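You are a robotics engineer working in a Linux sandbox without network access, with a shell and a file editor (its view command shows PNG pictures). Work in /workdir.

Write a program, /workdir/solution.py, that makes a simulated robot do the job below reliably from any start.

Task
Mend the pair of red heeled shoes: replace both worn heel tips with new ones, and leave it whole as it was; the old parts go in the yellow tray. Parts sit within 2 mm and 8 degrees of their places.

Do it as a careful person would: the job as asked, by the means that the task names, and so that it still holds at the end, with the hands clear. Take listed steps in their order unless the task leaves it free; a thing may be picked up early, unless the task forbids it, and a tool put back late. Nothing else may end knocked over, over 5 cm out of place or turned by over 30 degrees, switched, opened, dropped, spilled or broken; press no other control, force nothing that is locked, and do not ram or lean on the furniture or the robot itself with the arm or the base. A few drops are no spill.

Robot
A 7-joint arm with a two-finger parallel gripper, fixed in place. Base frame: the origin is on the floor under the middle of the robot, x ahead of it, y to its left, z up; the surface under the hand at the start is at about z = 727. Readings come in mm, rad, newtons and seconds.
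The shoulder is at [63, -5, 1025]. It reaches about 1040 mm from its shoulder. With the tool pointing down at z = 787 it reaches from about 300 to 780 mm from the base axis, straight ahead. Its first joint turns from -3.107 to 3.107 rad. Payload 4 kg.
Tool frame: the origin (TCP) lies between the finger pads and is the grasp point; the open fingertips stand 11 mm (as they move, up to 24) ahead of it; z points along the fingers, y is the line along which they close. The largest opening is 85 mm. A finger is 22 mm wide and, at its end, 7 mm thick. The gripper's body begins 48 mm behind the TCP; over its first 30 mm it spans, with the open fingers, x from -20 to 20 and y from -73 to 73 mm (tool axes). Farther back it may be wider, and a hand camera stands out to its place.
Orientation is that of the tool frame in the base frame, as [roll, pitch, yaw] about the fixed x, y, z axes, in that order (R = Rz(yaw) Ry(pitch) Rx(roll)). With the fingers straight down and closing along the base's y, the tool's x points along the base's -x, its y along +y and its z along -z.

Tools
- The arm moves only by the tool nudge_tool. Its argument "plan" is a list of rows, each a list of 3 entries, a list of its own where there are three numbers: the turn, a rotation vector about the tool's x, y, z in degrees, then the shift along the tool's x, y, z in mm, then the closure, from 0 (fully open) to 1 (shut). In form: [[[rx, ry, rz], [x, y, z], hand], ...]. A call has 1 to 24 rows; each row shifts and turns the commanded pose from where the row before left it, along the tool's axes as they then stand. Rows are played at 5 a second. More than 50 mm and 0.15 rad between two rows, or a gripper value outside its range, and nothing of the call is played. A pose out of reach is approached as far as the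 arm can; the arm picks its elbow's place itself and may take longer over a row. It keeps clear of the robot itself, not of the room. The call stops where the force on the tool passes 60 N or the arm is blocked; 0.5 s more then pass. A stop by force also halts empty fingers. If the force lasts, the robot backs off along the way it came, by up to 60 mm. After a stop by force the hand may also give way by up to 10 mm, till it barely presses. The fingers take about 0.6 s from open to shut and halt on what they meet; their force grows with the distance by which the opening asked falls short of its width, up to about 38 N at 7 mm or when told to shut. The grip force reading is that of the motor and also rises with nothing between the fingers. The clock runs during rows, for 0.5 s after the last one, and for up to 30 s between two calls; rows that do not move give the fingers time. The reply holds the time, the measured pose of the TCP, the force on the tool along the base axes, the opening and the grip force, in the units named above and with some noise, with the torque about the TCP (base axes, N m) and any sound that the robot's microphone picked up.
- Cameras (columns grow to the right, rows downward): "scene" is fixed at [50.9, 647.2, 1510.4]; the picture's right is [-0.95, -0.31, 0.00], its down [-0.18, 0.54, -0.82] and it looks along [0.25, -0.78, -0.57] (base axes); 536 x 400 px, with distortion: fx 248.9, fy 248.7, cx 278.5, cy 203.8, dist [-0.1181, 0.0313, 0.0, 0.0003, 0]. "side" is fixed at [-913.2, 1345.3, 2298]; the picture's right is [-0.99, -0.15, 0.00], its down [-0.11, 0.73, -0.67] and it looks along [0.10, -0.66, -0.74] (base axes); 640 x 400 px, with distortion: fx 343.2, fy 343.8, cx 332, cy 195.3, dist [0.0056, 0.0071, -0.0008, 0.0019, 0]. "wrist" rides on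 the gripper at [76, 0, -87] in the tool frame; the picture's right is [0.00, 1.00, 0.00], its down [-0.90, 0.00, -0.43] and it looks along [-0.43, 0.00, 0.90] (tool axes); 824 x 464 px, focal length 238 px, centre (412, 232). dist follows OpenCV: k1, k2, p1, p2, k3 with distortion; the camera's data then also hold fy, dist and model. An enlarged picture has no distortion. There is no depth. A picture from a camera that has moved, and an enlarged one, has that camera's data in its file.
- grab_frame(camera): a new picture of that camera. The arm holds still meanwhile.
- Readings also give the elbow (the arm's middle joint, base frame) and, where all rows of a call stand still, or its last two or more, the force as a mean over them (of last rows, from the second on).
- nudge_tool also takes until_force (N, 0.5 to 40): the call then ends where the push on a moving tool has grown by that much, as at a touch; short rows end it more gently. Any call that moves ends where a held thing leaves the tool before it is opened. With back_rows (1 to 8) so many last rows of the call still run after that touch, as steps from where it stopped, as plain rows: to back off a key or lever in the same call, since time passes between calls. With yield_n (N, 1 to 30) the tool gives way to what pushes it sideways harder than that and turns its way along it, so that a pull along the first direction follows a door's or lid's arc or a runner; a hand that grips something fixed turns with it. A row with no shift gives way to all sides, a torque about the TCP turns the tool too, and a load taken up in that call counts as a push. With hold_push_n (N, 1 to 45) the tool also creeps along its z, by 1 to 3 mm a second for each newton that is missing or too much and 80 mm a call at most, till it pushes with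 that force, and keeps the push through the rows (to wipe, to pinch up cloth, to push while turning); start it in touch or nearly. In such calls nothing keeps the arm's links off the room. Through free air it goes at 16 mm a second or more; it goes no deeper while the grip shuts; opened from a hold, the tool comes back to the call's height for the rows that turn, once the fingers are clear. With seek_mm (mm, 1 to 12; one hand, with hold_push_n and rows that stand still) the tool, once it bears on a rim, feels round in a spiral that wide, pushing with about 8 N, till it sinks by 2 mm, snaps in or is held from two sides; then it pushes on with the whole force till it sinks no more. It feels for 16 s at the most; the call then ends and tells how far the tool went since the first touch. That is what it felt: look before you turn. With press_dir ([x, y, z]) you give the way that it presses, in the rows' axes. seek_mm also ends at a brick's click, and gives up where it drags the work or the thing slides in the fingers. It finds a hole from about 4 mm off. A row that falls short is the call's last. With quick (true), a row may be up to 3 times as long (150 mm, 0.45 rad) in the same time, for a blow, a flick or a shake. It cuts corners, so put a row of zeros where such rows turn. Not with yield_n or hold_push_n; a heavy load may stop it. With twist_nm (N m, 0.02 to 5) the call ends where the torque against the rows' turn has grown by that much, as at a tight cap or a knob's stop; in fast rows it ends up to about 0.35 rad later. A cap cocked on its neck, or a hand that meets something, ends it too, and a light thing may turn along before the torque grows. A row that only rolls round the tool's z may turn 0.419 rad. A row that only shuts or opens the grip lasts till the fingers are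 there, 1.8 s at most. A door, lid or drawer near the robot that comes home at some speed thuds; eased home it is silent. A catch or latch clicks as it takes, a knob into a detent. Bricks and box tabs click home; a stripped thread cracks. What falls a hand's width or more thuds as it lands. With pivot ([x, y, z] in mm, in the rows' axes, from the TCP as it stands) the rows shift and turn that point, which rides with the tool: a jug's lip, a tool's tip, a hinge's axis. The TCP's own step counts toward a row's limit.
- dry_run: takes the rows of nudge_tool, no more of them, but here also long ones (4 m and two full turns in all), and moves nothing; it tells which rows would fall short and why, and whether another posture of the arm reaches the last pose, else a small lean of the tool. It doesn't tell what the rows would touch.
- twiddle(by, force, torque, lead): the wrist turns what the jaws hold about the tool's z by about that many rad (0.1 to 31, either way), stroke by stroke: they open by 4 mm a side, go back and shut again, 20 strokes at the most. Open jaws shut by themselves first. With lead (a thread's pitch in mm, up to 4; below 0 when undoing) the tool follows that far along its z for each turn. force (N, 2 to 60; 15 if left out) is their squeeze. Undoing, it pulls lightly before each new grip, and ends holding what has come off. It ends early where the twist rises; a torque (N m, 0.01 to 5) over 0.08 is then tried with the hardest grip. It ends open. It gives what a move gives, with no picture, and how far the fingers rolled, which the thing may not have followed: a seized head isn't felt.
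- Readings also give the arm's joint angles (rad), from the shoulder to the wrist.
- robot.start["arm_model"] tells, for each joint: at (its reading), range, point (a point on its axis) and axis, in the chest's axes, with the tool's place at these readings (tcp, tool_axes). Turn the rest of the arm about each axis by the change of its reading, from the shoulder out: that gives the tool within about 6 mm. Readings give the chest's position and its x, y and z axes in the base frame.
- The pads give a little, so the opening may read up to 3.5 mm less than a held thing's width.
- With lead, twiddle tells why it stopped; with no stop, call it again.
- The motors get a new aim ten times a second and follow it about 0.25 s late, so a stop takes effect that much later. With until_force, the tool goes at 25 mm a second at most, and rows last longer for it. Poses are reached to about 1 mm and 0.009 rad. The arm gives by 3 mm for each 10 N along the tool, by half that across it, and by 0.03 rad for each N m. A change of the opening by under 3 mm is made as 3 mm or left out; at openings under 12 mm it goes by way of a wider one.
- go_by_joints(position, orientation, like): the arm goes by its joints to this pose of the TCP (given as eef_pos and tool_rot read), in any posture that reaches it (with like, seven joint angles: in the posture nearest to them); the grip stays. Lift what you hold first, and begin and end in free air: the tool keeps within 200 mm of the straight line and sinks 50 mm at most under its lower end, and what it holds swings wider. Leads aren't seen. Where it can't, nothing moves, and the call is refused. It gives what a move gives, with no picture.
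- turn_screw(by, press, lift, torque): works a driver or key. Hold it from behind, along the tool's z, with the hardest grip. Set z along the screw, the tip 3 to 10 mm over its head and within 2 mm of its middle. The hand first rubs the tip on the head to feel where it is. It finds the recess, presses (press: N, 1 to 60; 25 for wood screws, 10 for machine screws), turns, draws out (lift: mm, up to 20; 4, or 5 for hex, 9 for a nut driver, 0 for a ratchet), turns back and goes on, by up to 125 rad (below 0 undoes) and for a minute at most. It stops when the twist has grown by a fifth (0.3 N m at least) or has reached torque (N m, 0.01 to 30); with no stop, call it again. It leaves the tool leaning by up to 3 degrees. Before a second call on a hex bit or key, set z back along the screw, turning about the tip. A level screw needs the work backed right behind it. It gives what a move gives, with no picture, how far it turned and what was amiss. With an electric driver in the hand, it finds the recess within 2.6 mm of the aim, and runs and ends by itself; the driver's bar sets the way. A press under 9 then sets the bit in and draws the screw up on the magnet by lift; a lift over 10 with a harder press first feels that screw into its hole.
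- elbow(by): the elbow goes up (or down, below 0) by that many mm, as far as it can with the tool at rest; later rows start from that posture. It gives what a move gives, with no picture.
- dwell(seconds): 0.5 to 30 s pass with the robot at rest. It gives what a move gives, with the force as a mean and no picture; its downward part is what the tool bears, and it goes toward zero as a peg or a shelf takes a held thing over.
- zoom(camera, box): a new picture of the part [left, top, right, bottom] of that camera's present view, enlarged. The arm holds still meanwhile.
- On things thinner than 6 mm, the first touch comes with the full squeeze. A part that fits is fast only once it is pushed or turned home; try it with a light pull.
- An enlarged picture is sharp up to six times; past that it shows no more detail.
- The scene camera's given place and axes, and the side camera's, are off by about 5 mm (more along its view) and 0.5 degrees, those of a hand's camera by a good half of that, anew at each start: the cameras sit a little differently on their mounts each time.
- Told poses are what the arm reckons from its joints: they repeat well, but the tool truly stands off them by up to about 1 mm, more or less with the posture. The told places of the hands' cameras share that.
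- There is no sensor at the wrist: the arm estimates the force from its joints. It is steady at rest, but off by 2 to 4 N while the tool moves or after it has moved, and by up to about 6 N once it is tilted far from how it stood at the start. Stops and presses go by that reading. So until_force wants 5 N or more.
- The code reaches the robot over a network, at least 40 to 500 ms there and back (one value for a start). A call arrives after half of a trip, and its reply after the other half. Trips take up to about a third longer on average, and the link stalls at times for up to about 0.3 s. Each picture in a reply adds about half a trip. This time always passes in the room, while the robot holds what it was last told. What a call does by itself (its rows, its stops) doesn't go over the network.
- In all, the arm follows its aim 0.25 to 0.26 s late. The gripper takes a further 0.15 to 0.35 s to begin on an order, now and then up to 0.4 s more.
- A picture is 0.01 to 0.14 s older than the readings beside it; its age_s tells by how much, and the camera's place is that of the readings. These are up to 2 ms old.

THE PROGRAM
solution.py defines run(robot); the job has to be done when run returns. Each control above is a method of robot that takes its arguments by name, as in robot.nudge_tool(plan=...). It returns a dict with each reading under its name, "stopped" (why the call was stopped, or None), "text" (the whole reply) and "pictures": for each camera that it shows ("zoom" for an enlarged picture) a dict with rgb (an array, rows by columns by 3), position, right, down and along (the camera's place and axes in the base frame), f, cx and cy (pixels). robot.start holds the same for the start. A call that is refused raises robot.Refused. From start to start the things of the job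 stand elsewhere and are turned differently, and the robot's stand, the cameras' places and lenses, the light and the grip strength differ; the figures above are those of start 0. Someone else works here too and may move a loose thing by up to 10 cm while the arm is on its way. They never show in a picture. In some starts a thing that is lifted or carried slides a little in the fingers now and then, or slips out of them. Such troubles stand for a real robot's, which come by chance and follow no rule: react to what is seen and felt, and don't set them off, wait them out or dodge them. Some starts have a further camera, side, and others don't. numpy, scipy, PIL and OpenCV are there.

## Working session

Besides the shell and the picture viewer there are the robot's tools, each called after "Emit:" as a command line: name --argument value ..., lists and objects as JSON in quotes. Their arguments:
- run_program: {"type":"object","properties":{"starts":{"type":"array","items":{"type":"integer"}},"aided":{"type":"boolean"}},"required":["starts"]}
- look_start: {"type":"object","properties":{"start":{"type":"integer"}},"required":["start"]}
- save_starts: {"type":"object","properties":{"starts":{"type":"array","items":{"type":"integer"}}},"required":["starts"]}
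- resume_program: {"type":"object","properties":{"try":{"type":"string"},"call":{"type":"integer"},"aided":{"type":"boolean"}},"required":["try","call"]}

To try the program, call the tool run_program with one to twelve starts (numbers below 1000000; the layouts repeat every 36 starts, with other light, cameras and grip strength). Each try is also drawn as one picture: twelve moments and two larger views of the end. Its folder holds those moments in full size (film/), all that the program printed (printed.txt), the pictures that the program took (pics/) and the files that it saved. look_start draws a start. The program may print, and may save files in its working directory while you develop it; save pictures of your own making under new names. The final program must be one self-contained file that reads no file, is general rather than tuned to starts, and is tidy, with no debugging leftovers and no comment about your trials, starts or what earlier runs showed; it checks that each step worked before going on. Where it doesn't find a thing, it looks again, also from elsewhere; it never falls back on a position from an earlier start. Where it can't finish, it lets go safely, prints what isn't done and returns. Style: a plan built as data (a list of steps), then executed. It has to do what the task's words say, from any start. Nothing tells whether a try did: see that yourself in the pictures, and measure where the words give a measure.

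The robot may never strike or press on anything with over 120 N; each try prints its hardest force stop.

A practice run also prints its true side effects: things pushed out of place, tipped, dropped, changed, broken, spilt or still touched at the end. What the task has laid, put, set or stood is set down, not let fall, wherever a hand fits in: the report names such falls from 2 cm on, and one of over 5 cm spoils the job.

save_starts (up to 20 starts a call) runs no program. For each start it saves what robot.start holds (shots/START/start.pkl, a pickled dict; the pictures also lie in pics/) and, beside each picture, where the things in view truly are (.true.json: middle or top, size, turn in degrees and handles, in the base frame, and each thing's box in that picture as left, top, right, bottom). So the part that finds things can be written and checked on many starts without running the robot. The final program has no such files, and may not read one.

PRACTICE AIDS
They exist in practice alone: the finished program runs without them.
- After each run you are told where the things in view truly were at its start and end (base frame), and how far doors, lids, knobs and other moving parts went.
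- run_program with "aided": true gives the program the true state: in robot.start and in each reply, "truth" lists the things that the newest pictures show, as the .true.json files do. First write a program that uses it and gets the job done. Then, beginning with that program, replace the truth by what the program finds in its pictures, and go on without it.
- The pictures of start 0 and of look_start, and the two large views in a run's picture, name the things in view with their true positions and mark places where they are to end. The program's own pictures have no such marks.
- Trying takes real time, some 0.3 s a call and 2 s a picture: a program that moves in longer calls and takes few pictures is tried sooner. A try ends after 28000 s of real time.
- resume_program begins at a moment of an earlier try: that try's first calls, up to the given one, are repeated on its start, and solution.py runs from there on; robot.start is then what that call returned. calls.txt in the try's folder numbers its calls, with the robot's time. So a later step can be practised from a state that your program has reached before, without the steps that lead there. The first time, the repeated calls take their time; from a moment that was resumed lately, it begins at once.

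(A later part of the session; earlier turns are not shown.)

```bash
cd /workdir && cat src/c_find.py src/d_space.py
```

```text
# ---------------------------------------------------------------- finding things

def blob_score(image, spacing, inner, outer, spare):
    """By how much a disc outshines its surround, leaving out the spare worst of 12 directions."""
    core = cv2.GaussianBlur(image, (0, 0), 0.5 * inner / spacing)
    soft = cv2.GaussianBlur(image, (0, 0), 3 / spacing)
    ring = [ndimage.shift(soft, np.round(outer / spacing * np.array([np.cos(a), np.sin(a)])), order=0, mode="nearest")
            for a in np.arange(12) * np.pi / 6]
    return core - np.sort(ring, 0)[11 - spare]


def bench_guesses(view, count):
    """Bench frames that fit two pale spots with dark between them and tan soles ahead, best first."""
    grid = plane_grid(pose((0, 0, BENCH_HEIGHT + TREAD_HEIGHT)), np.arange(0, 860, 2.0), np.arange(-800, 800, 2.0))
    pixels = view.project(grid)
    tone = view.read(view.tone, pixels)
    score = blob_score(1.5 * tone[..., 2] - 0.5 * tone[..., 0], 2.0, 13, 25, 1) * view.inside(pixels, 3)
    spots = [(score[i, j], grid[i, j]) for i, j in peaks(score, 13, 60) if score[i, j] > 0.1]
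    ranked = []
    for (a, right), (b, left) in itertools.permutations(spots, 2):
        misfit = abs(np.linalg.norm(left - right) - HEEL_GAP)
        if misfit < 14:
            across = unit(left - right)
            treads = pose((left + right) / 2, np.array([np.cross(across, Z), across, Z]).T)
            probes = plane_grid(shifted(treads, -8 * Z), (0, 90, 105, 120), (-HEEL_GAP / 2, 0, HEEL_GAP / 2))
            colour = view.read(view.tone, view.project(probes))
            soles, tips = colour[1:, ::2].mean(0), colour[0, ::2].mean(0)
            tan = np.minimum(soles[:, 0] - soles[:, 2] - tips[0] + tips[2], soles[:, 0] - colour[0, 1, 0]).min()
            ranked.append((min(a, b, 0.7) + min(tan, 0.6) - misfit / 50, shifted(treads, -TREAD_HEIGHT * Z)))
    return [frame for _, frame in sorted(ranked, key=lambda entry: -entry[0])[:count]]


def seat_of(bench, side):
    """The pose of a tip that sits on the left (1) or right (-1) heel."""
    return bench @ pose((0, side * HEEL_GAP / 2, TREAD_HEIGHT))


def bench_under(seats):
    left, right = seats[LEFT][:3, 3], seats[RIGHT][:3, 3]
    across = left - right
    return pose((left + right) / 2 - TREAD_HEIGHT * Z, rot(np.arctan2(-across[0], across[1]) * Z))


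def find_upright(view, model, guess, play, turn, lift=UPRIGHT[2]):
    """Fit a level thing that lies within play mm sideways, lift mm in height and turn rad of the guess."""
    shifts = lattice((X, Y), (play, play), 1.0)
    _, best = max((scan(view, model, guess @ pose(axes=rot(angle * Z)), shifts, 0.8)
                   for angle in np.arange(-turn, turn + 0.01, 0.08)), key=lambda result: result[0])
    return fit([view], model, best, (*UPRIGHT[:2], lift, *UPRIGHT[3:]), (2.5, 2, 1.5, 1, 0.7, 0.5))


def bench_grid(view, room):
    """Points 2 mm apart just over the bench, their log colours, and which of them are in plain sight."""
    grid = plane_grid(shifted(room.bench, 14 * Z), np.arange(-150, 240, 2.0), np.arange(-480, 760, 2.0))
    pixels, local = view.project(grid), apply(inverse(room.bench), grid)
    shown = view.inside(pixels, 3) & (pixels[..., 1] < view.centre[1] + 0.06 * view.f)  # the fingers begin there
    shown &= ((local[..., :2] > BENCH_TOP[0:4:2]) & (local[..., :2] < BENCH_TOP[1:4:2])).all(-1)
    shown[shown] = in_sight(view.eye, grid[shown], room.bench, TALL)
    return grid, view.read(view.tone, pixels), shown


def yellowness(tone):
    return tone[..., 1] - tone[..., 2]


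def tray_pattern(points):
    """For points in the tray's frame: 1 in a band inside its outline, -1 in a band outside it, else 0."""
    depth = (TRAY_HALF - np.abs(points[..., :2])).min(-1) + 2
    return (np.clip(depth / 2, -1, 1) * (depth < 16) * (depth > -14)).astype(np.float32)


def find_tray(view, room):
    """The yellow tray, or None."""
    grid, tone, shown = bench_grid(view, room)
    if not shown.any():
        return None
    yellow = yellowness(tone)
    image = (np.clip(yellow - np.median(yellow[shown]), 0, 0.3) - 0.05) * shown
    span = np.arange(-100, 101, 2.0)

    def best_place(yaw):
        kernel = tray_pattern(plane_grid(pose(axes=rot(-yaw * Z)), span, span))
        score = cv2.filter2D(image, -1, kernel, borderType=cv2.BORDER_CONSTANT)
        place = grid[np.unravel_index(np.argmax(score), score.shape)] - 14 * Z
        return score.max(), pose(place, room.bench[:3, :3] @ rot(yaw * Z)), np.count_nonzero(kernel)

    _, frame, whole = max(map(best_place, np.radians(np.arange(-90, 90, 3))), key=lambda result: result[0])
    pattern = tray_pattern(apply(inverse(frame), grid)) * shown
    inside, outside = yellow[pattern > 0], yellow[pattern < 0]
    if min(len(inside), len(outside)) < 0.18 * whole or np.median(inside) - np.median(outside) < 0.12:
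        return None
    level = (np.median(inside) + np.median(outside)) / 2
    if min(np.mean(inside > level), np.mean(outside < level)) < 0.75:
        return None
    return Tray(frame, np.count_nonzero(pattern) / whole, level)


def tray_misfit(view, tray):
    """The share of the picture round the tray that is yellow where it should not be, or the other way round."""
    span = np.arange(-110, 111, 4.0)
    grid = plane_grid(tray.frame, span, span)
    pixels = view.project(grid)
    shown = view.inside(pixels, 3) & (pixels[..., 1] < view.centre[1] - 0.1 * view.f)
    yellow = yellowness(view.read(view.tone, pixels)) > tray.level
    return np.count_nonzero(shown & (yellow == in_sight(view.eye, grid, tray.frame, TRAY))) / (shown.sum() + 1)


def is_over(tray, point):
    return tray is not None and (np.abs(apply(inverse(tray.frame), point)[:2]) < TRAY_HALF).all()


def tip_spots(view, room, kind):
    """Points where a loose tip of this kind may lie, with a score each, best first."""
    grid, tone, shown = bench_grid(view, room)
    image = 0.5 * tone[..., 2] - tone[..., 0] if kind == NEW else tone[..., 2]
    if kind == NEW and shown.any():
        below = view.eye + (grid - view.eye) * (view.eye[2] - room.bench[2, 3]) / (view.eye[2] - grid[0, 0, 2])
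        plain = ndimage.binary_erosion(shown & in_sight(view.eye, below, room.bench, DARK))
        image = np.maximum(image - np.median(image[shown]), 0) * plain
    score = blob_score(image, 2.0, 13, 28, 3) * ndimage.binary_erosion(shown)
    return [(score[i, j], grid[i, j]) for i, j in peaks(score, 15, 30) if score[i, j] > 0.05]


def evidence(view, model, frame):
    """How many of the model's edge samples the picture bears out, less a toll on all of them."""
    rows = model(apply(inverse(frame), view.eye))
    return (agreement(view, model, frame) - 0.5) * np.count_nonzero(rows[:, 7] != CREASE)


def face_tone(view, frame):
    """The log brightness of the plate."""
    span = np.linspace(-11, 11, 12)
    pixels = view.project(plane_grid(frame @ pose(Sketches.MIDDLE), span, span))
    return float(np.median(view.read(view.tone, pixels)[..., 2]))


def find_tip(view, room, sketches, near, expected=()):
    """The likeliest pose of a tip that lies about this point, perhaps in one of the expected poses."""
    def merit(frame):
        hull = apply(frame, TIP_HULL)
        afloat, sunk = room.distance(hull, 20), room.bench[2, 3] - hull[:, 2].min()
        return evidence(view, sketches.model, frame) - 2 * max(afloat - 3, sunk - 3, 0)

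    best = max((fit([view], sketches.model, guess, (5, 5, 4, 0.2, 0.2, 0.2), (2.5, 2, 1.5, 1, 1, 0.7, 0.5, 0.5))
                for guess in itertools.chain(expected, sketches.guesses(view, near))), key=merit)
    upward = best[:3, np.argmax(np.abs(best[2, :3]))]
    flat = pose(best[:3, 3], rot(np.cross(upward, Z) * np.sign(upward[2])) @ best[:3, :3])
    flat = fit([view], sketches.model, flat, UPRIGHT, (1.5, 1, 0.7, 0.5))
    return flat if merit(flat) > merit(best) - 2.5 else best


def find_held(view, plain_model, tool, guess):
    """The pose of a tip that is squashed between the pads and may have slid or swung, and how well it fits."""
    axes = tool[:3, :3]
    line = axes[:, 1] @ guess[:3, :3]

    def model(eye):
        rows = plain_model(eye)
        rows[:, :3] -= SQUASH * np.outer((rows[:, :3] - Sketches.MIDDLE) @ line, line)
        return rows

    guess = shifted(guess, -((apply(guess, Sketches.MIDDLE) - tool[:3, 3]) @ axes[:, 1]) * axes[:, 1])
    shifts = lattice(axes.T[::2], (9, 9), 1.0)
    starts = sorted((scan(view, model, nudged(guess, np.append(np.zeros(3), swing * axes[:, 1])), shifts)
                     for swing in np.arange(-0.6, 0.61, 0.1)), key=lambda result: -result[0])
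    restraint = np.kron(np.eye(2), axes.T) / np.array([3, 1, 3, 0.05, 0.1, 0.05])[:, None]
    fits = [fit([view], model, start, restraint, (2, 1.5, 1, 0.7, 0.5, 0.5))
            for start in [guess] + [start for _, start in starts[:5]]]
    frame = max(fits, key=lambda frame: agreement(view, model, frame, range(4)) - 0.005 * apart(frame, guess)[0])
    return frame, agreement(view, model, frame)


# ---------------------------------------------------------------- room to move
# Boxes are (x0, x1, y0, y1, z0, z1); drums are (radius, z0, z1).

BENCH_TOP = (-118, 210, -450, 1200, -40, 0)
SHOE = [(-31, 45, -33, 33, 0, 100), (-24, 22, -25, 25, 0, 114), (-17, 17, -17, 17, 0, TREAD_HEIGHT - THICK),
        (45, 70, -35, 35, 0, 126), (70, 100, -40, 40, 0, 148), (100, 205, -45, 45, 0, 154)]
FIXTURES = {
    "bench": [BENCH_TOP],
    "walls": [(241, 600, -900, 1200, -40, 900), (-900, 600, -900, -450, -40, 900)],
    "window frame": [(212, 241, 280, 1200, -40, 900), (212, 241, -900, -280, -40, 900)],
    "stand": [(-43, 196, -106, 106, 0, 8), (130, 147, -103, 103, 0, 156)],
    "shoes": [np.add(box, np.array([0, 0, 1, 1, 0, 0]) * side * HEEL_GAP / 2) for box in SHOE for side in (1, -1)],
    "block": [(-43, 87, 147, 194, 0, 14.5)],
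    "stud rack": [(-73, -39, 295, 622, 0, 14.5), (-66, -46, 305, 612, 0, 30)],
    "boot": [(46, 155, 321, 592, 0, 8), (62, 136, 322, 590, 0, 145), (44, 150, 345, 565, 0, 145)],
    "poster": [(10, 212, 620, 1200, 0, 420)],
}
TALL = [box for boxes in FIXTURES.values() for box in boxes if box[5] > 50]
DARK = FIXTURES["stand"] + FIXTURES["boot"] + FIXTURES["stud rack"]
TRAY_HALF, TRAY_RIM, TRAY_FLOOR = (65, 55), 28.0, 4.0
TRAY = [(-65, 65, -55, 55, 0, TRAY_FLOOR), (-65, -60, -55, 55, 0, TRAY_RIM), (60, 65, -55, 55, 0, TRAY_RIM),
        (-65, 65, -55, -50, 0, TRAY_RIM), (-65, 65, 50, 55, 0, TRAY_RIM)]
TIP = [(-RADIUS, RADIUS, -RADIUS, RADIUS, -THICK, 0), (-10, 10, -2, 2, -PIN_END, 0)]
HAND_BOXES = [(-28, 28, -38, 38, -85, -62), (30, 100, -22, 22, -125, -80), (40, 85, -48, 48, -175, -130),
              (-66, -30, -20, 20, -128, -82)]
HAND_DRUMS = [(39, -150, -85), (47, -360, -150)]
TRAVEL_HEIGHT = 215.0
ELBOW_ROOM = 110.0
INLAND = np.array([(60, 215), (60, -320)])  # points of the bench from which a tip that falls does not reach an edge

TIP_PLATE = np.vstack([d_outline(RADIUS)[0] + h * Z for h in np.linspace(-THICK, 0, 7)]
                      + [[(RADIUS, y, h)] for y in (-RADIUS, RADIUS) for h in np.linspace(-THICK, 0, 7)])
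TIP_HULL = np.vstack([TIP_PLATE] + [circle((x, 0, -PIN_END + 0.3), 1.5, 6, 0)[:, :3] for x in PIN_X])


def box_skin(box, spacing):
    ticks = [np.linspace(a, b, int(np.ceil((b - a) / spacing)) + 1) for a, b in np.reshape(box, (3, 2))]
    points = np.stack(np.meshgrid(*ticks), -1).reshape(-1, 3)
    return points[(np.isclose(points, box[0::2]) | np.isclose(points, box[1::2])).any(1)]


@functools.cache
def hand_skin(width):
    """Groups of points on the hand, in the tool's frame, each with the margin that it must keep."""
    face, end = width / 2, finger_reach(width)
    knuckle = min(68, 54 + 0.5 * width)
    pad = box_skin((-11, 11, face, face + 7, end - 24, end), 4)
    links = np.vstack([box_skin(box, 10) for box in (
        (-8, 8, face + 7, face + 13, end - 40, end - 11), (-14, 14, face, face + 18, end - 48, end - 36),
        (-19.5, 19.5, face - 4, face + 32, end - 62, end - 44), (-19.5, 19.5, 20, knuckle, -88, -58),
        (-19.5, 19.5, face, (face + 32 + knuckle) / 2, -58, end - 62))])
    body = np.vstack([box_skin(box, 16) for box in HAND_BOXES]
                     + [circle(z * Z, radius, 16, 0)[:, :3] for radius, low, high in HAND_DRUMS
                        for z in np.linspace(low, high, 8)])
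    mirror = np.array([1, -1, 1])
    return [(np.vstack([pad, pad * mirror]), 0.8), (np.vstack([links, links * mirror]), 2.5), (body, 4.0)]


class Room:
    """What stands about, as groups of boxes that each have a frame."""

    def __init__(self, bench, others=()):
        self.bench = bench
        groups = [(bench, sum(FIXTURES.values(), []))] + list(others)
        self.groups = [(inverse(frame), np.array(boxes, float)[:, 0::2], np.array(boxes, float)[:, 1::2])
                       for frame, boxes in groups]

    def distance(self, points, most):
        """The least distance from these points to anything, up to most."""
        for into, low, high in self.groups:
            local = apply(into, points)
            near = ((local.max(0) > low - most) & (local.min(0) < high + most)).all(1)
            if near.any():
                gaps = np.maximum(np.maximum(low[near, None] - local, local - high[near, None]), 0)
                most = min(most, np.sqrt((gaps ** 2).sum(2).min()))
        return most

    def clearance(self, tools, width, enough=6.0):
        """The room that the hand has to spare at these poses, up to enough; below 0 it has too little."""
        for points, margin in hand_skin(round(width)):
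            for tool in tools:
                enough = min(enough, self.distance(apply(tool, points), enough + margin + 0.1) - margin)
                if enough < -0.7:
                    return enough
        return enough


def in_sight(eye, points, frame, boxes):
    """Which points none of these boxes hides from the eye."""
    start, ends = apply(inverse(frame), eye), apply(inverse(frame), points)
    clear = np.ones(ends.shape[:-1], bool)
    ray = np.where(np.abs(ends - start) < 1e-6, 1e-6, ends - start)
    for box in boxes:
        near, far = (box[0::2] - start) / ray, (box[1::2] - start) / ray
        clear &= np.maximum(np.minimum(near, far).max(-1), 0) > np.minimum(np.maximum(near, far).min(-1), 1)
    return clear


# ---------------------------------------------------------------- grasps
# A grasp is the tool's pose in the tip's frame, with the width between the pads and a cost.

MOST_LEAN = np.radians(58)

# Axes in which a tip may be let go, each with a cost: best are those that leave the tread up.
POSTURES = ([(rot(side * tilt * X), cost) for side in (-1, 1)
             for tilt, cost in ((0.61, 0.5), (1.05, 2.5), (1.3, 5.0), (1.53, 9.0), (1.68, 13.0))]
            + [(rot(tilt * Y), cost) for tilt, cost in ((0, 0.0), (0.98, 4.0), (1.53, 10.0), (1.68, 14.0), (np.pi, 24.0))])


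def lean_of(tool):
    """The angle between the fingers and straight down."""
    return np.arccos(max(min(-tool[2, 2], 1.0), -1.0))


def square_grasps():
    """Grasps flat on two opposite walls of the plate that leave its underside free."""
    for quarter, pitch in itertools.product(range(4), np.radians(np.arange(-35, 36, 5))):
        axes = hand_axes(quarter * np.pi / 2) @ rot(pitch * Y)
        depth = min(7.5, 10.5 - 11 * abs(np.sin(pitch)))
        pad_end = np.array([0 if quarter % 2 else 3, 0, -depth])
        yield pose(pad_end - finger_reach(2 * RADIUS) * axes[:, 2], axes), 2 * RADIUS, (pitch / 0.3) ** 2


def rough_grasps(up, step):
    """Grasps in any direction, step degrees apart, that hold the plate by friction, for a tip with this side up."""
    offsets = np.array(list(itertools.product(np.arange(-9, 10, 3), np.arange(-2, 18, 1.0))))
    lanes = [np.abs(offsets[:, 0] - x) < 4 for x in (-6, 0, 6)] if step < 15 else [True]
    for spin, roll, pitch in np.radians(list(itertools.product(np.arange(0, 360, step), np.arange(-30, 31, step),
                                                               np.arange(-180, 180, step)))):
        axes = hand_axes(spin) @ rot(roll * X) @ rot(pitch * Y)
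        down = -up @ axes
        if down[2] < np.cos(MOST_LEAN):
            continue
        local = (TIP_PLATE + THICK / 2 * Z) @ axes
        low, high = local[:, 1].min(), local[:, 1].max()
        touches = [local[np.abs(local[:, 1] - side) < 0.25][:, ::2] for side in (low, high)]
        skew = np.linalg.norm(touches[0][:, None] - touches[1], axis=2).min() / (high - low)
        if skew > 0.5:
            continue
        hold = np.min([np.minimum(11 - np.abs(t[:, 0] - offsets[:, :1]), offsets[:, 1:] - t[:, 1]).max(1)
                       for t in touches], 0)
        sink = offsets @ down[::2] + 11 * abs(down[0]) + (high - low + 22) / 2 * abs(down[1])
        slanted = 0.5 * (abs(np.sin(2 * spin)) + abs(roll) / 0.4)
        for least, lane in itertools.product((2.5, 3.5, 4.5, 6.0), lanes):
            firm = (hold >= least) & lane
            if firm.any():
                x, z = offsets[np.argmin(np.where(firm, sink + 0.05 * np.abs(offsets[:, 0]), np.inf))]
                place = axes @ (x, (low + high) / 2, z - finger_reach(high - low)) - THICK / 2 * Z
                yield pose(place, axes), high - low, 6 * skew + 20 * max(skew - 0.3, 0) + slanted + 30 / least ** 2


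def overhang(grasp, width):
    """How far the pads stand out below the plate."""
    corners = [(x, y * width / 2, finger_reach(width)) for x in (-11, 11) for y in (-1, 1)]
    return -THICK - apply(grasp, corners)[:, 2].min()


def stood_on(place, axes):
    """The pose in which a tip with these axes stands on this point."""
    hull = TIP_HULL @ axes.T
    return pose(place - np.append((hull.min(0) + hull.max(0))[:2] / 2, hull[:, 2].min()), axes)


def drop_height(axes, grasp, width):
    """How far above a flat top a tip with these axes has to be let go for the open fingers to stay clear of it."""
    corners = [(x, y * (width / 2 + 11), finger_reach(width)) for x in (-11, 11) for y in (-1, 1)]
    return max(2 - apply(stood_on(0 * Z, axes) @ grasp, corners)[:, 2].min(), 1.5)


def ways_to_lay(grasp, width):
    """The postures in which a tip can be laid down from this grasp, each with its cost."""
    for axes, cost in POSTURES:
        if lean_of(axes @ grasp[:3, :3]) < MOST_LEAN and drop_height(axes, grasp, width) < 7:
            yield axes, cost + 0.6 * (drop_height(axes, grasp, width) - 1.5)


@functools.cache
def all_grasps(up, step):
    """Grasps for a tip with this side up, each with a further cost for the best way to lay it down."""
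    return [(grasp, width, cost, min((extra + (lean_of(axes @ grasp[:3, :3]) / 0.8) ** 2
                                      for axes, extra in ways_to_lay(grasp, width)), default=25))
            for grasp, width, cost in itertools.chain(rough_grasps(unit(np.array(up)), step), square_grasps())]
```

```bash
cd /workdir && cat src/e_robot.py
```

```text
# ---------------------------------------------------------------- the robot

DOWN = np.diag([1.0, -1.0, -1.0])
MOST_BEND = 1.92  # of the wrist


def hand_axes(yaw, lean=(0, 0, 0)):
    """Tool axes: fingers down, camera toward yaw, then leaned by a level rotation vector."""
    return rot(np.array(lean, float)) @ rot(yaw * Z) @ DOWN


def yaw_and_lean(tool):
    axis = np.cross(-Z, tool[:3, 2])
    lean = unit(axis) * np.arctan2(np.linalg.norm(axis), -tool[2, 2])
    return heading(rot(-lean) @ tool[:3, :3]), lean


def wrist_axes(roll, bend, twist):
    """Tool axes against the forearm at these angles of the last three joints."""
    return rot(-roll * Z) @ rot(bend * Y) @ rot((np.pi - twist) * Z)


def blend(a, b, share):
    return pose(a[:3, 3] + share * (b[:3, 3] - a[:3, 3]), a[:3, :3] @ rot(share * rotvec(a[:3, :3].T @ b[:3, :3])))


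def straight(stops, step):
    """Poses in straight lines from the first stop on through the others, at most step mm apart."""
    poses = []
    for start, stop in zip(stops, stops[1:]):
        gap, turn = apart(start, stop)
        count = int(np.ceil(max(gap / step, turn / 0.1) - 1e-6))
        poses += [blend(start, stop, (k + 1) / count) for k in range(count)]
    return poses


def turns_between(start, goal):
    """The turns about the vertical that lead from one pose to the other: the short and the long way round."""
    turn = wrap(yaw_and_lean(goal)[0] - yaw_and_lean(start)[0])
    return turn, turn - np.copysign(2 * np.pi, turn)


def arc(start, goal, turn):
    """Poses on to the goal, with this turn about the vertical on the way."""
    (yaw, lean), (_, goal_lean) = yaw_and_lean(start), yaw_and_lean(goal)
    way = goal[:3, 3] - start[:3, 3]
    count = int(max(np.linalg.norm(way) / 35, (abs(turn) + np.linalg.norm(goal_lean - lean)) / 0.13)) + 1
    return [pose(start[:3, 3] + t * way, hand_axes(yaw + t * turn, lean + t * (goal_lean - lean)))
            for t in np.arange(1, count + 1) / count]


@dataclass
class Course:
    """What the arm will do on a way: its last joint angles, the elbow's places, and a tangle.

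    The tangle is how far a joint would pass its end, and somewhat more if the wrist ends upside down.
    """
    joints: np.ndarray
    elbows: np.ndarray
    tangle: float


class Chain:
    """A model of the arm's joints, to work out beforehand what they will do on a way."""

    def __init__(self, start, tool):
        model, chest = start["arm_model"], pose(start["chest position"], np.transpose(start["chest axes"]))
        self.tool, self.rest, self.ends = tool, np.array(model["at"]), np.transpose(model["range"])
        self.points, self.axes = apply(chest, model["point"]), unit(model["axis"] @ chest[:3, :3].T)

    def at(self, joints):
        """The tool's pose at these angles, and the points and axes of the joints."""
        frame, points, axes = np.eye(4), [], []
        for point, axis, turn in zip(self.points, self.axes, rot(self.axes * (joints - self.rest)[:, None])):
            frame = frame @ pose(point - turn @ point, turn)
            points.append(apply(frame, point))
            axes.append(frame[:3, :3] @ axis)
        return frame @ self.tool, np.array(points), np.array(axes)

    def follow(self, joints, poses):
        """The course of the arm through these poses, for joints that turn no more than they have to."""
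        overrun, elbows = 0.0, []
        for goal in poses:
            for _ in range(2):
                tool, points, axes = self.at(joints)
                levers = np.hstack([np.cross(axes, tool[:3, 3] - points) / 1000, axes])
                miss = np.append((goal[:3, 3] - tool[:3, 3]) / 1000, rotvec(goal[:3, :3] @ tool[:3, :3].T))
                joints = joints + levers @ np.linalg.solve(levers.T @ levers + 1e-4 * np.eye(6), miss)
            overrun = max(overrun, np.abs(joints - np.clip(joints, *self.ends)).max())
            elbows.append(points[3])
        return Course(joints, np.array(elbows), overrun + 0.2 * (joints[5] < 0 and abs(joints[4]) > 1.2))


class Arm:
    """Moves the tool to poses in the base frame and keeps the latest readings."""

    def __init__(self, robot):
        self.robot = robot
        self.closure = 0.0
        self.sounds = []
        self.note(robot.start)
        self.aim = self.tool
        self.chain = Chain(robot.start, self.tool)
        points = self.chain.points
        self.shoulder = np.append(points[0, :2], points[1, 2])
        self.upper, self.fore, self.hand = np.linalg.norm(np.diff([*points[1::2], self.tool[:3, 3]], axis=0), axis=1)

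    def note(self, reply):
        self.tool = pose(reply["eef_pos"], Rotation.from_euler("xyz", reply["tool_rot"]).as_matrix())
        self.force = np.array(reply["contact_force"], float)
        self.width = reply["grip_width"]
        self.joints = np.array(reply["joint angles"])
        self.elbow_height = reply["elbow"][2]
        self.stopped = reply["stopped"]
        self.sounds += [line for line in reply["text"].splitlines() if line.startswith("heard")]

    def to_wrist(self, tool):
        return tool[:3, 3] - self.hand * tool[:3, 2] - self.shoulder

    def spare_reach(self, tool):
        return self.upper + self.fore - 15 - np.linalg.norm(self.to_wrist(tool))

    def posture(self, tool):
        """The joint angles at this pose with the elbow up and the wrist bent down."""
        wrist = self.to_wrist(tool)
        bearing = np.arctan2(wrist[1], wrist[0])
        elbow = np.arccos(np.clip((wrist @ wrist - self.upper ** 2 - self.fore ** 2) / (2 * self.upper * self.fore), -1, 1))
        shoulder = np.arccos(unit(wrist)[2]) - np.arctan2(np.sin(elbow), self.upper / self.fore + np.cos(elbow))
        hand = rot(-(shoulder + elbow) * Y) @ rot(-bearing * Z) @ tool[:3, :3]
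        return np.array([bearing, shoulder, 0, elbow, -np.arctan2(hand[1, 2], hand[0, 2]),
                         np.arccos(np.clip(hand[2, 2], -1, 1)), np.arctan2(hand[2, 1], hand[2, 0])])

    def elbow_sag(self):
        return float(self.shoulder[2] + self.upper * np.cos(self.posture(self.tool)[1]) - self.elbow_height)

    def faces_away(self):
        """Whether the first joint has swung round, so that the arm works over backward."""
        return abs(wrap(self.joints[0] - self.posture(self.tool)[0])) > 2.0

    def within_reach(self, tool):
        """The pose, with the hand leaned back toward the shoulder as far as reach and wrist require."""
        axis = unit(np.cross(self.to_wrist(tool), Z))
        for angle in np.arange(0, 0.8, 0.03):
            leaned = pose(tool[:3, 3], rot(angle * axis) @ tool[:3, :3])
            if self.spare_reach(leaned) > 10 and self.posture(leaned)[5] < MOST_BEND:
                break
        return leaned

    def nearest(self, tool):
        """A pose near this one that is well within reach."""
        inward = -unit(self.to_wrist(tool) * (1, 1, 0))
        while self.spare_reach(tool) < -70 and inward @ self.to_wrist(tool) < 0:
            tool = shifted(tool, 10 * inward)
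        while np.linalg.norm(self.to_wrist(tool)[:2]) < 250:
            tool = shifted(tool, -10 * inward)
        return self.within_reach(tool)

    def play(self, poses, touching=False, **options):
        """Run through the poses; returns whether the arm was neither stopped nor fell far short."""
        for first in range(0, len(poses), 24):
            goals = poses[first:first + 24]
            steps = [inverse(start) @ goal for start, goal in zip([self.aim] + goals, goals)]
            rows = [[np.degrees(rotvec(step[:3, :3])).round(4).tolist(), step[:3, 3].round(4).tolist(), self.closure]
                    for step in steps]
            self.note(self.robot.nudge_tool(plan=rows, **options))
            self.aim = goals[-1]
            gap, turn = (0, 0) if touching else apart(self.aim, self.tool)
            if self.stopped or gap > 8 or turn > 0.06:
                self.aim = self.tool
                return False
        if poses and not touching:
            self.aim = self.tool if gap > 2.5 or turn > 0.02 else blend(self.aim, self.tool, 0.4)
        return True

    def through(self, stops, step=20.0, **options):
        return self.play(straight([self.aim, *stops], step), **options)

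    def line(self, goal, step=20.0, **options):
        return self.through([goal], step, **options)

    def feel(self, goal, force):
        """Go slowly till the tool touches something; a single stop may be noise, so it goes on once more."""
        return any(self.line(goal, 5, until_force=force) or apart(self.tool, goal)[0] < 2.5 for _ in range(2))

    def foresee(self, poses):
        return self.chain.follow(self.joints, [self.aim, *poses])

    def effort(self, poses):
        course = self.foresee(poses)
        return len(poses) + 250 * course.tangle + 40 * max(abs(course.joints[6]) - 2.4, 0)

    def turn_to(self, goal):
        """The turn about the vertical that leads to this pose, the way round that the joints allow."""
        return min(turns_between(self.aim, goal), key=lambda turn: self.effort(arc(self.aim, goal, turn)))

    def way_to(self, goal):
        return arc(self.aim, goal, self.turn_to(goal))

    def is_wound(self):
        """Whether the wrist is straight or bends upward, as after a far lean outward."""
        return self.joints[5] < 0.25 or abs(self.joints[4]) > 1.7

    def unwinding(self):
        """Poses that turn the tool about the TCP till the wrist bends downward again."""
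        poses, joints = [self.aim], self.joints
        while (joints[5] < 0.35 or abs(joints[4]) > 1.2) and len(poses) < 70:
            roll, bend, twist = joints[4:]
            step = 0.2 * np.sign(roll)
            rolled = (roll - step, max(bend - 0.1, 0.45), np.clip(twist + step, -2.6, 2.6))
            goal = wrist_axes(*rolled) if bend > 0.35 else wrist_axes(roll, bend + 0.1, twist)
            steps = straight([poses[-1], poses[-1] @ pose(axes=wrist_axes(roll, bend, twist).T @ goal)], 20)
            poses, joints = poses + steps, self.chain.follow(joints, steps).joints
        return poses[1:]

    def regain_posture(self, tool):
        """Go by the joints to this pose in free air, with the elbow up."""
        self.note(self.robot.go_by_joints(position=tool[:3, 3].tolist(), like=self.posture(tool).tolist(),
                                          orientation=Rotation.from_matrix(tool[:3, :3]).as_euler("xyz").tolist()))
        self.aim = self.tool

    def lead(self):
        """How far the commanded pose stands above the tool."""
        return self.aim[2, 3] - self.tool[2, 3]

    def ease_off(self):
        self.line(shifted(self.aim, -self.lead() * Z), 4, touching=True)

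    def tug(self):
        """Pull up with some 45 N at most, briskly, as rubber creeps out of a grip; returns whether the tool came away."""
        for lead in (16, 27, 27, 27, 27):
            if not self.line(shifted(self.aim, (lead - self.lead()) * Z), 5, touching=True):
                break
            if self.lead() < 3:
                return True
        self.ease_off()
        return False

    def move_elbow(self, by):
        self.note(self.robot.elbow(by=min(by, 400)))
        self.aim = self.tool

    def press(self, least, most):
        """Push down in small steps with the least force, and on till something is heard or it has reached most."""
        self.sounds.clear()
        while self.force[2] < (least if self.sounds else most) and self.lead() > -36:
            if not self.line(shifted(self.aim, -np.clip(0.3 * (most - self.force[2]), 1.5, 4) * Z), 1.5, touching=True):
                break
        self.ease_off()

    def seek(self, direction, force, span):
        """Creep on till the held thing bears, feel round for its hole, and push it in with this force."""
        self.sounds.clear()
        self.play([self.aim] * 3, hold_push_n=force, seek_mm=span, press_dir=(direction @ self.aim[:3, :3]).tolist())

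    def set_opening(self, width):
        """Have the fingers go to this opening along with the next move."""
        self.closure = float(np.clip(1 - width / 85.3, 0, 1))

    def open_to(self, width):
        self.set_opening(width)
        if abs(self.width - width) > 1.5:
            self.play([self.aim] * 3, touching=True)

    def grip(self):
        self.open_to(0)


class Eye:
    """The hand camera, with its mount measured against the finger pads."""

    def __init__(self, robot, arm):
        self.robot, self.arm = robot, arm
        self.wide = View(robot.start["pictures"]["wrist"])
        self.in_tool = inverse(arm.tool) @ self.wide.frame
        self.mount = np.eye(4)

    def whole(self):
        return View(self.robot.grab_frame(camera="wrist")["pictures"]["wrist"], self.mount)

    def tool_of(self, view):
        """The tool's pose when this picture was taken."""
        return view.frame @ inverse(self.in_tool @ self.mount)

    def close_up(self, points, margin):
        """An enlarged picture that shows these points with a margin (mm) round them."""
        points = np.atleast_2d(points)
        self.wide.frame = self.arm.tool @ self.in_tool @ self.mount
        self.wide.eye = self.wide.frame[:3, 3]
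        pixels, size = self.wide.project(points), self.wide.size
        border = 1.15 * margin * self.wide.scale(points.mean(0))
        low, high = pixels.min(0) - border, pixels.max(0) + border
        half = size / 2 * np.clip(((high - low) / size).max(), 1 / 6, 0.95)
        middle = np.clip((low + high) / 2, half, size - half)
        box = [int(round(v)) for v in np.hstack([middle - half, middle + half])]
        return View(self.robot.zoom(camera="wrist", box=box)["pictures"]["zoom"], self.mount)

    def calibrate(self):
        """Measure the mount, with empty fingers; returns whether the pads were found."""
        tool, width = self.arm.tool, self.arm.width

        def model(_):
            return pad_edges(width)

        view = self.close_up(apply(tool, model(None)[:, :3]), 10)
        tool = self.tool_of(view)
        _, seen = scan(view, model, tool, lattice(view.frame[:3, :3].T, (7, 7, 14), 1.0))
        seen = fit([view], model, seen, (5, 5, 5, 0.002, 0.002, 0.002), (1.5, 1.2, 1, 0.7, 0.5, 0.5))
        if agreement(view, model, seen) < 0.6:
            return False
        self.mount = self.mount @ inverse(view.frame) @ tool @ inverse(seen) @ view.frame
        return True
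```

```bash
cd /workdir && cat src/f_plan.py
```

```text
# ---------------------------------------------------------------- planning

@dataclass(eq=False)
class Choice:
    """A pose for the tool to grip or let go in, with the tip's width there and the opening of the fingers round it."""
    cost: float
    tool: np.ndarray = None
    width: float = None
    opening: float = None

    def __lt__(self, other):
        return self.cost < other.cost


NO_CHOICE = Choice(np.inf)


class Planner:
    """Chooses grasps and places that the arm reaches and the hand has room for."""

    def __init__(self, arm, room, failed=()):
        self.arm, self.room, self.failed = arm, room, failed

    def overhead(self, tool, share=1.0):
        """The pose over this one at the travel height, or at a share of the way there."""
        return self.arm.within_reach(shifted(tool, share * max(self.room.bench[2, 3] + TRAVEL_HEIGHT - tool[2, 3], 0) * Z))

    def way_up(self, tool):
        """Poses from this one up to the travel height, first sliding out along the pads."""
        out = unit(Z - tool[2, 1] * tool[:3, 1])
        poses = [shifted(tool, step * out) for step in (0, 12, 24, 36)]
        return poses + [self.overhead(poses[-1], share) for share in (0.25, 0.5, 0.75, 1)]

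    def has_room(self, poses, hold, spare=1.5):
        """Whether the hand and the tip that it holds can pass through these poses."""
        hull = np.vstack([apply(tool @ inverse(hold.grasp), TIP_HULL[::3]) for tool in poses])
        return (self.room.distance(hull, 4) >= 4 and all(self.strain(tool) < np.inf for tool in poses)
                and self.room.clearance(poses, hold.width, spare) >= spare)

    def elbow_is_clear(self, course):
        return self.room.distance(course.elbows, ELBOW_ROOM) >= ELBOW_ROOM

    def can_follow(self, poses):
        """Whether the joints and the elbow can follow these poses from where they are now."""
        course = self.arm.foresee(poses)
        return course.tangle < 0.15 and self.elbow_is_clear(course)

    def way_over(self, start, goal):
        """Poses from one low pose over everything to another."""
        return straight([start, self.overhead(start), self.overhead(goal), goal], 40)

    def low_way(self, goal, hold):
        """Stops by which the held tip gets to this pose close over the bench, or None if there is no room for that."""
        here = self.arm.tool
        corners = pose(goal[:3, 3], here[:3, :3]), pose(here[:3, 3], goal[:3, :3])
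        for lift, corner in itertools.product((0, 25, 50), corners if apart(here, goal)[1] < 2.2 else ()):
            stops = [shifted(stop, lift * Z) for stop in (here, corner, goal)] + [goal]
            if self.has_room(straight([here] + stops, 12), hold) and self.can_follow(straight([here] + stops, 30)):
                return stops
        return None

    def way_inland(self, hold):
        """Stops by which the tip just gripped gets well away from the bench's edges, as low as there is room for."""
        bench, way = self.room.bench, self.way_up(self.arm.tool)
        here = apply(inverse(bench), way[0][:3, 3])[:2]
        shifts = [spot - here for spot in INLAND if self.remoteness(apply(bench, (*spot, 0))) < 10]
        shifts.sort(key=lambda shift: abs(shift[1] - 100))  # the arm has more room on the left
        for level, (dx, dy), bend, lift in itertools.product(range(1, len(way)), shifts, (0, 0.6, 1), (0, 24)):
            corner = shifted(way[level], bend * dy * bench[:3, 1])
            goal = self.arm.within_reach(shifted(way[level], bench[:3, :3] @ (dx, dy, lift)))
            stops = way[:level + 1] + [corner, shifted(corner, lift * Z), goal]
            if self.has_room(straight(stops[level:], 12), hold) and self.can_follow(straight(stops, 30)):
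                return stops[1:]
        return way[1:4]

    def low_turn(self, goal, hold):
        """Poses that roll the hand to the goal's heading on the spot, as low as there is room for, if there is any."""
        here = self.arm.tool
        for lift in np.arange(0, self.overhead(here)[2, 3] - here[2, 3], 20):
            end = self.arm.within_reach(pose(here[:3, 3] + lift * Z, hand_axes(yaw_and_lean(goal)[0])))
            for turn in turns_between(here, end):
                rolling = [end @ pose(axes=rot(angle * Z)) for angle in np.linspace(turn, 0, int(abs(turn) / 0.22) + 2)]
                poses = straight([here, rolling[0]], 30) + rolling[1:]
                if self.can_follow(poses + self.way_over(end, goal)):
                    if self.has_room(rolling, hold, 6) and self.has_room(poses, hold):
                        return poses
                    break
        return []

    def strain(self, tool):
        """How awkward a pose is for the arm; infinite where it is out of reach."""
        tool = shifted(tool, 30 * Z)
        spare = self.arm.spare_reach(tool)
        elbow, roll, bend, twist = self.arm.posture(tool)[3:]
        if spare < 0 or elbow > 2.4 or bend > MOST_BEND or np.linalg.norm(self.arm.to_wrist(tool)[:2]) < 230:
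            return np.inf
        straightness = np.clip(1 - np.sin(bend) * np.cos(roll) / 0.3, 0, 1)
        return (lean_of(tool) / 0.7) ** 2 + 3 * max(abs(twist) - 2.3, 0) + max(30 - spare, 0) / 30 + 4 * straightness

    def remoteness(self, point):
        """A cost for a point of the bench that is so far off that the hand cannot lean every way there."""
        return max(70 - self.arm.spare_reach(pose(point, DOWN)), 0) / 12

    def lookout(self, tip):
        """The point of the bench from above which the camera sees this tip best."""
        bench, outline = self.room.bench, apply(tip, TIP_PLATE[::5])
        x, y, _ = apply(inverse(bench), tip[:3, 3])

        def cost(spot):
            hidden = 1 - in_sight(apply(bench, (*spot, TRAVEL_HEIGHT + 87)), outline, bench, TALL).mean()
            return 400 * hidden + np.hypot(spot[0] - x - 20, spot[1] - y)

        return min(((min(x + dx, 150), max(y + dy, -360))
                    for dx in range(-70, 81, 30) for dy in range(-120, 121, 30)), key=cost)

    def best_opening(self, tool, width, cost, most):
        """The choice of this pose with the opening that suits the room round it, if it costs less than most."""
        choice = NO_CHOICE
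        for play, extra in ((12, 0.0), (7, 0.8), (4, 3.0)):
            if cost + extra < min(choice.cost, most) and self.room.clearance([tool], width + play, 0) >= 0:
                spare = self.room.clearance([shifted(tool, 4 * Z)] + self.way_up(tool)[1:], width + play)
                if spare >= 0:
                    choice = min(choice, Choice(cost + extra + 3 * (1 - spare / 6) ** 2, tool, width, width + play))
        return choice

    def best(self, options, *slow_costs):
        """Of (cost, tool, width, note), the cheapest with room for the hand; slow costs are worked out only where needed."""
        choice = NO_CHOICE
        for cost, tool, width, note in sorted(options, key=lambda option: option[0] + (lean_of(option[1]) / 0.7) ** 2):
            if cost + (lean_of(tool) / 0.7) ** 2 >= choice.cost:
                break
            cost += self.strain(tool) + 4 * sum(is_near(tool, other, 25, 0.35) for other in self.failed)
            if cost < choice.cost and self.room.clearance([tool], width, 0) >= -0.7:
                rival = self.best_opening(tool, width, cost, choice.cost)
                for slow_cost in slow_costs:
                    if rival < choice:
                        rival.cost += slow_cost(tool, note)
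                choice = min(choice, rival)
        return choice

    def can_seat(self, seat, grasp, width):
        tool = seat @ grasp
        return (np.abs(grasp[:2, 1]).max() > 0.98 and overhang(grasp, width) < 4 and lean_of(grasp) < 0.72
                and self.strain(tool) < np.inf and self.room.clearance([shifted(tool, 6 * Z)], width + 12) >= 0)

    def grasp_to_pull(self, seat):
        """A grasp on the tip on a heel; far off, the hand leans so that the shoulder has less of the arm to bear."""
        def burden(tool):
            span = np.linalg.norm(self.arm.to_wrist(tool)[:2]) + np.linalg.norm((tool[:3, 3] - self.arm.shoulder)[:2])
            return max(span - 1050, 0) / 15

        return self.best([(cost + burden(seat @ grasp), seat @ grasp, width, None) for grasp, width, cost in square_grasps()])

    def pose_to_press(self, seat):
        """A pose in which the shut fingers stand on the tread."""
        place = seat[:3, 3] + finger_reach(0) * Z
        return self.best([(0.0, pose(place, hand_axes(heading(seat) + quarter * np.pi / 2)), 0, None) for quarter in range(4)])

    def grasp_to_seat(self, tip, seat):
        """A grasp with which the tip can go straight onto the heel."""
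        return self.best([(cost + self.strain(seat @ grasp), tip @ grasp, width, (grasp, width))
                          for grasp, width, cost in square_grasps()
                          if lean_of(tip @ grasp) < MOST_LEAN and abs((tip @ grasp)[2, 1]) < 0.3],
                         lambda tool, hold: 0.0 if self.can_seat(seat, *hold) else np.inf)

    def grasp_to_move(self, tip, righting, step):
        """Any grasp that lifts the tip; with righting, one that gets it nearer to lying tread up."""
        return self.best([(cost + righting * (8 + laying), tip @ grasp, width, None)
                          for grasp, width, cost, laying in all_grasps(tuple(np.round(tip[2, :3] * 20)), step)
                          if lean_of(tip @ grasp) < MOST_LEAN])

    def grasp_for(self, tip, seat, thorough=True):
        """The next grasp for a tip that is bound for this seat, or for the tray if there is none."""
        choice = NO_CHOICE if seat is None else self.grasp_to_seat(tip, seat)
        if choice.cost > 10:
            choice = min(choice, self.grasp_to_move(tip, seat is not None, 15))
        if thorough and choice.cost > (6 if seat is None else 14):
            choice = min(choice, self.grasp_to_move(tip, seat is not None, 7.5))
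        return choice

    def open_spots(self, near, tray):
        """The roomiest points of the bench, each with a cost."""
        spots = []
        for x, y in itertools.product(range(-60, 151, 30), range(-360, 301, 30)):
            spot = apply(self.room.bench, (x, y, 0))
            ring = circle(spot + 7 * Z, 42, 24, 0)[:, :3]
            if self.room.distance(np.vstack([ring, (ring + spot + 7 * Z) / 2]), 3) >= 3 and not is_over(tray, spot):
                headroom = self.room.distance((spot + 110 * Z)[None], 100)
                exposure = max(150 - (x - BENCH_TOP[0]), 0) / 40
                cost = (100 - headroom) / 15 + exposure + self.remoteness(spot)
                spots.append((cost + np.linalg.norm((spot - near)[:2]) / 150, spot))
        return sorted(spots, key=lambda entry: entry[0])[:25]

    def place_on_bench(self, hold, tray, seat):
        """Where to lay the held tip so that it can be taken up well again, as the tool's pose there."""
        postures = list(ways_to_lay(hold.grasp, hold.width)) + [(DOWN @ hold.grasp[:3, :3].T, 40.0)]
        options = []
        for (spot_cost, spot), (axes, cost) in itertools.product(self.open_spots(self.arm.tool[:3, 3], tray), postures):
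            place = spot + drop_height(axes, hold.grasp, hold.width) * Z
            for yaw in np.arange(12) * np.pi / 6:
                tool = stood_on(place, rot(yaw * Z) @ axes) @ hold.grasp
                options.append((spot_cost + cost + 0.2 * apart(tool, self.arm.tool)[1], tool, hold.width, cost))

        def retaking(tool, expected):
            return np.clip(self.grasp_for(tool @ inverse(hold.grasp), seat, False).cost - expected - 2, 0, 7)

        def carrying(tool, _):
            return 0 if self.low_way(self.way_up(tool)[3], hold) else 1.5

        return self.best(options, retaking, carrying)

    def place_in_tray(self, tray, hold, taken):
        """A spot on the tray's floor, apart from the tips already there, as the tool's pose."""
        grasp, width, options = hold.grasp, hold.width, []
        for x, y, quarter, lean in itertools.product((-30, 0, 30), (-14, 0, 14), range(4), (0, 0.15, 0.3, 0.45, 0.6)):
            spot = apply(tray, (x, y, TRAY_FLOOR + 1))
            crowding = sum(max(55 - np.linalg.norm((spot - other[:3, 3])[:2]), 0) for other in taken) / 10
            axes = hand_axes(heading(tray) + quarter * np.pi / 2, lean * unit(np.cross(spot - self.arm.shoulder, Z)))
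            tip = stood_on(spot, axes @ grasp[:3, :3].T)
            tool = tip @ grasp
            tool = shifted(tool, max(spot[2] + 3 - apply(tool, hand_skin(round(width) + 12)[0][0])[:, 2].min(), 0) * Z)
            cost = crowding + abs(y) / 20 + (x == 0) + 0.7 * apart(tool, self.arm.tool)[1] + 4 * (1 - abs(tip[2, 2]))
            options.append((cost, tool, width, None))
        return self.best(options)
```

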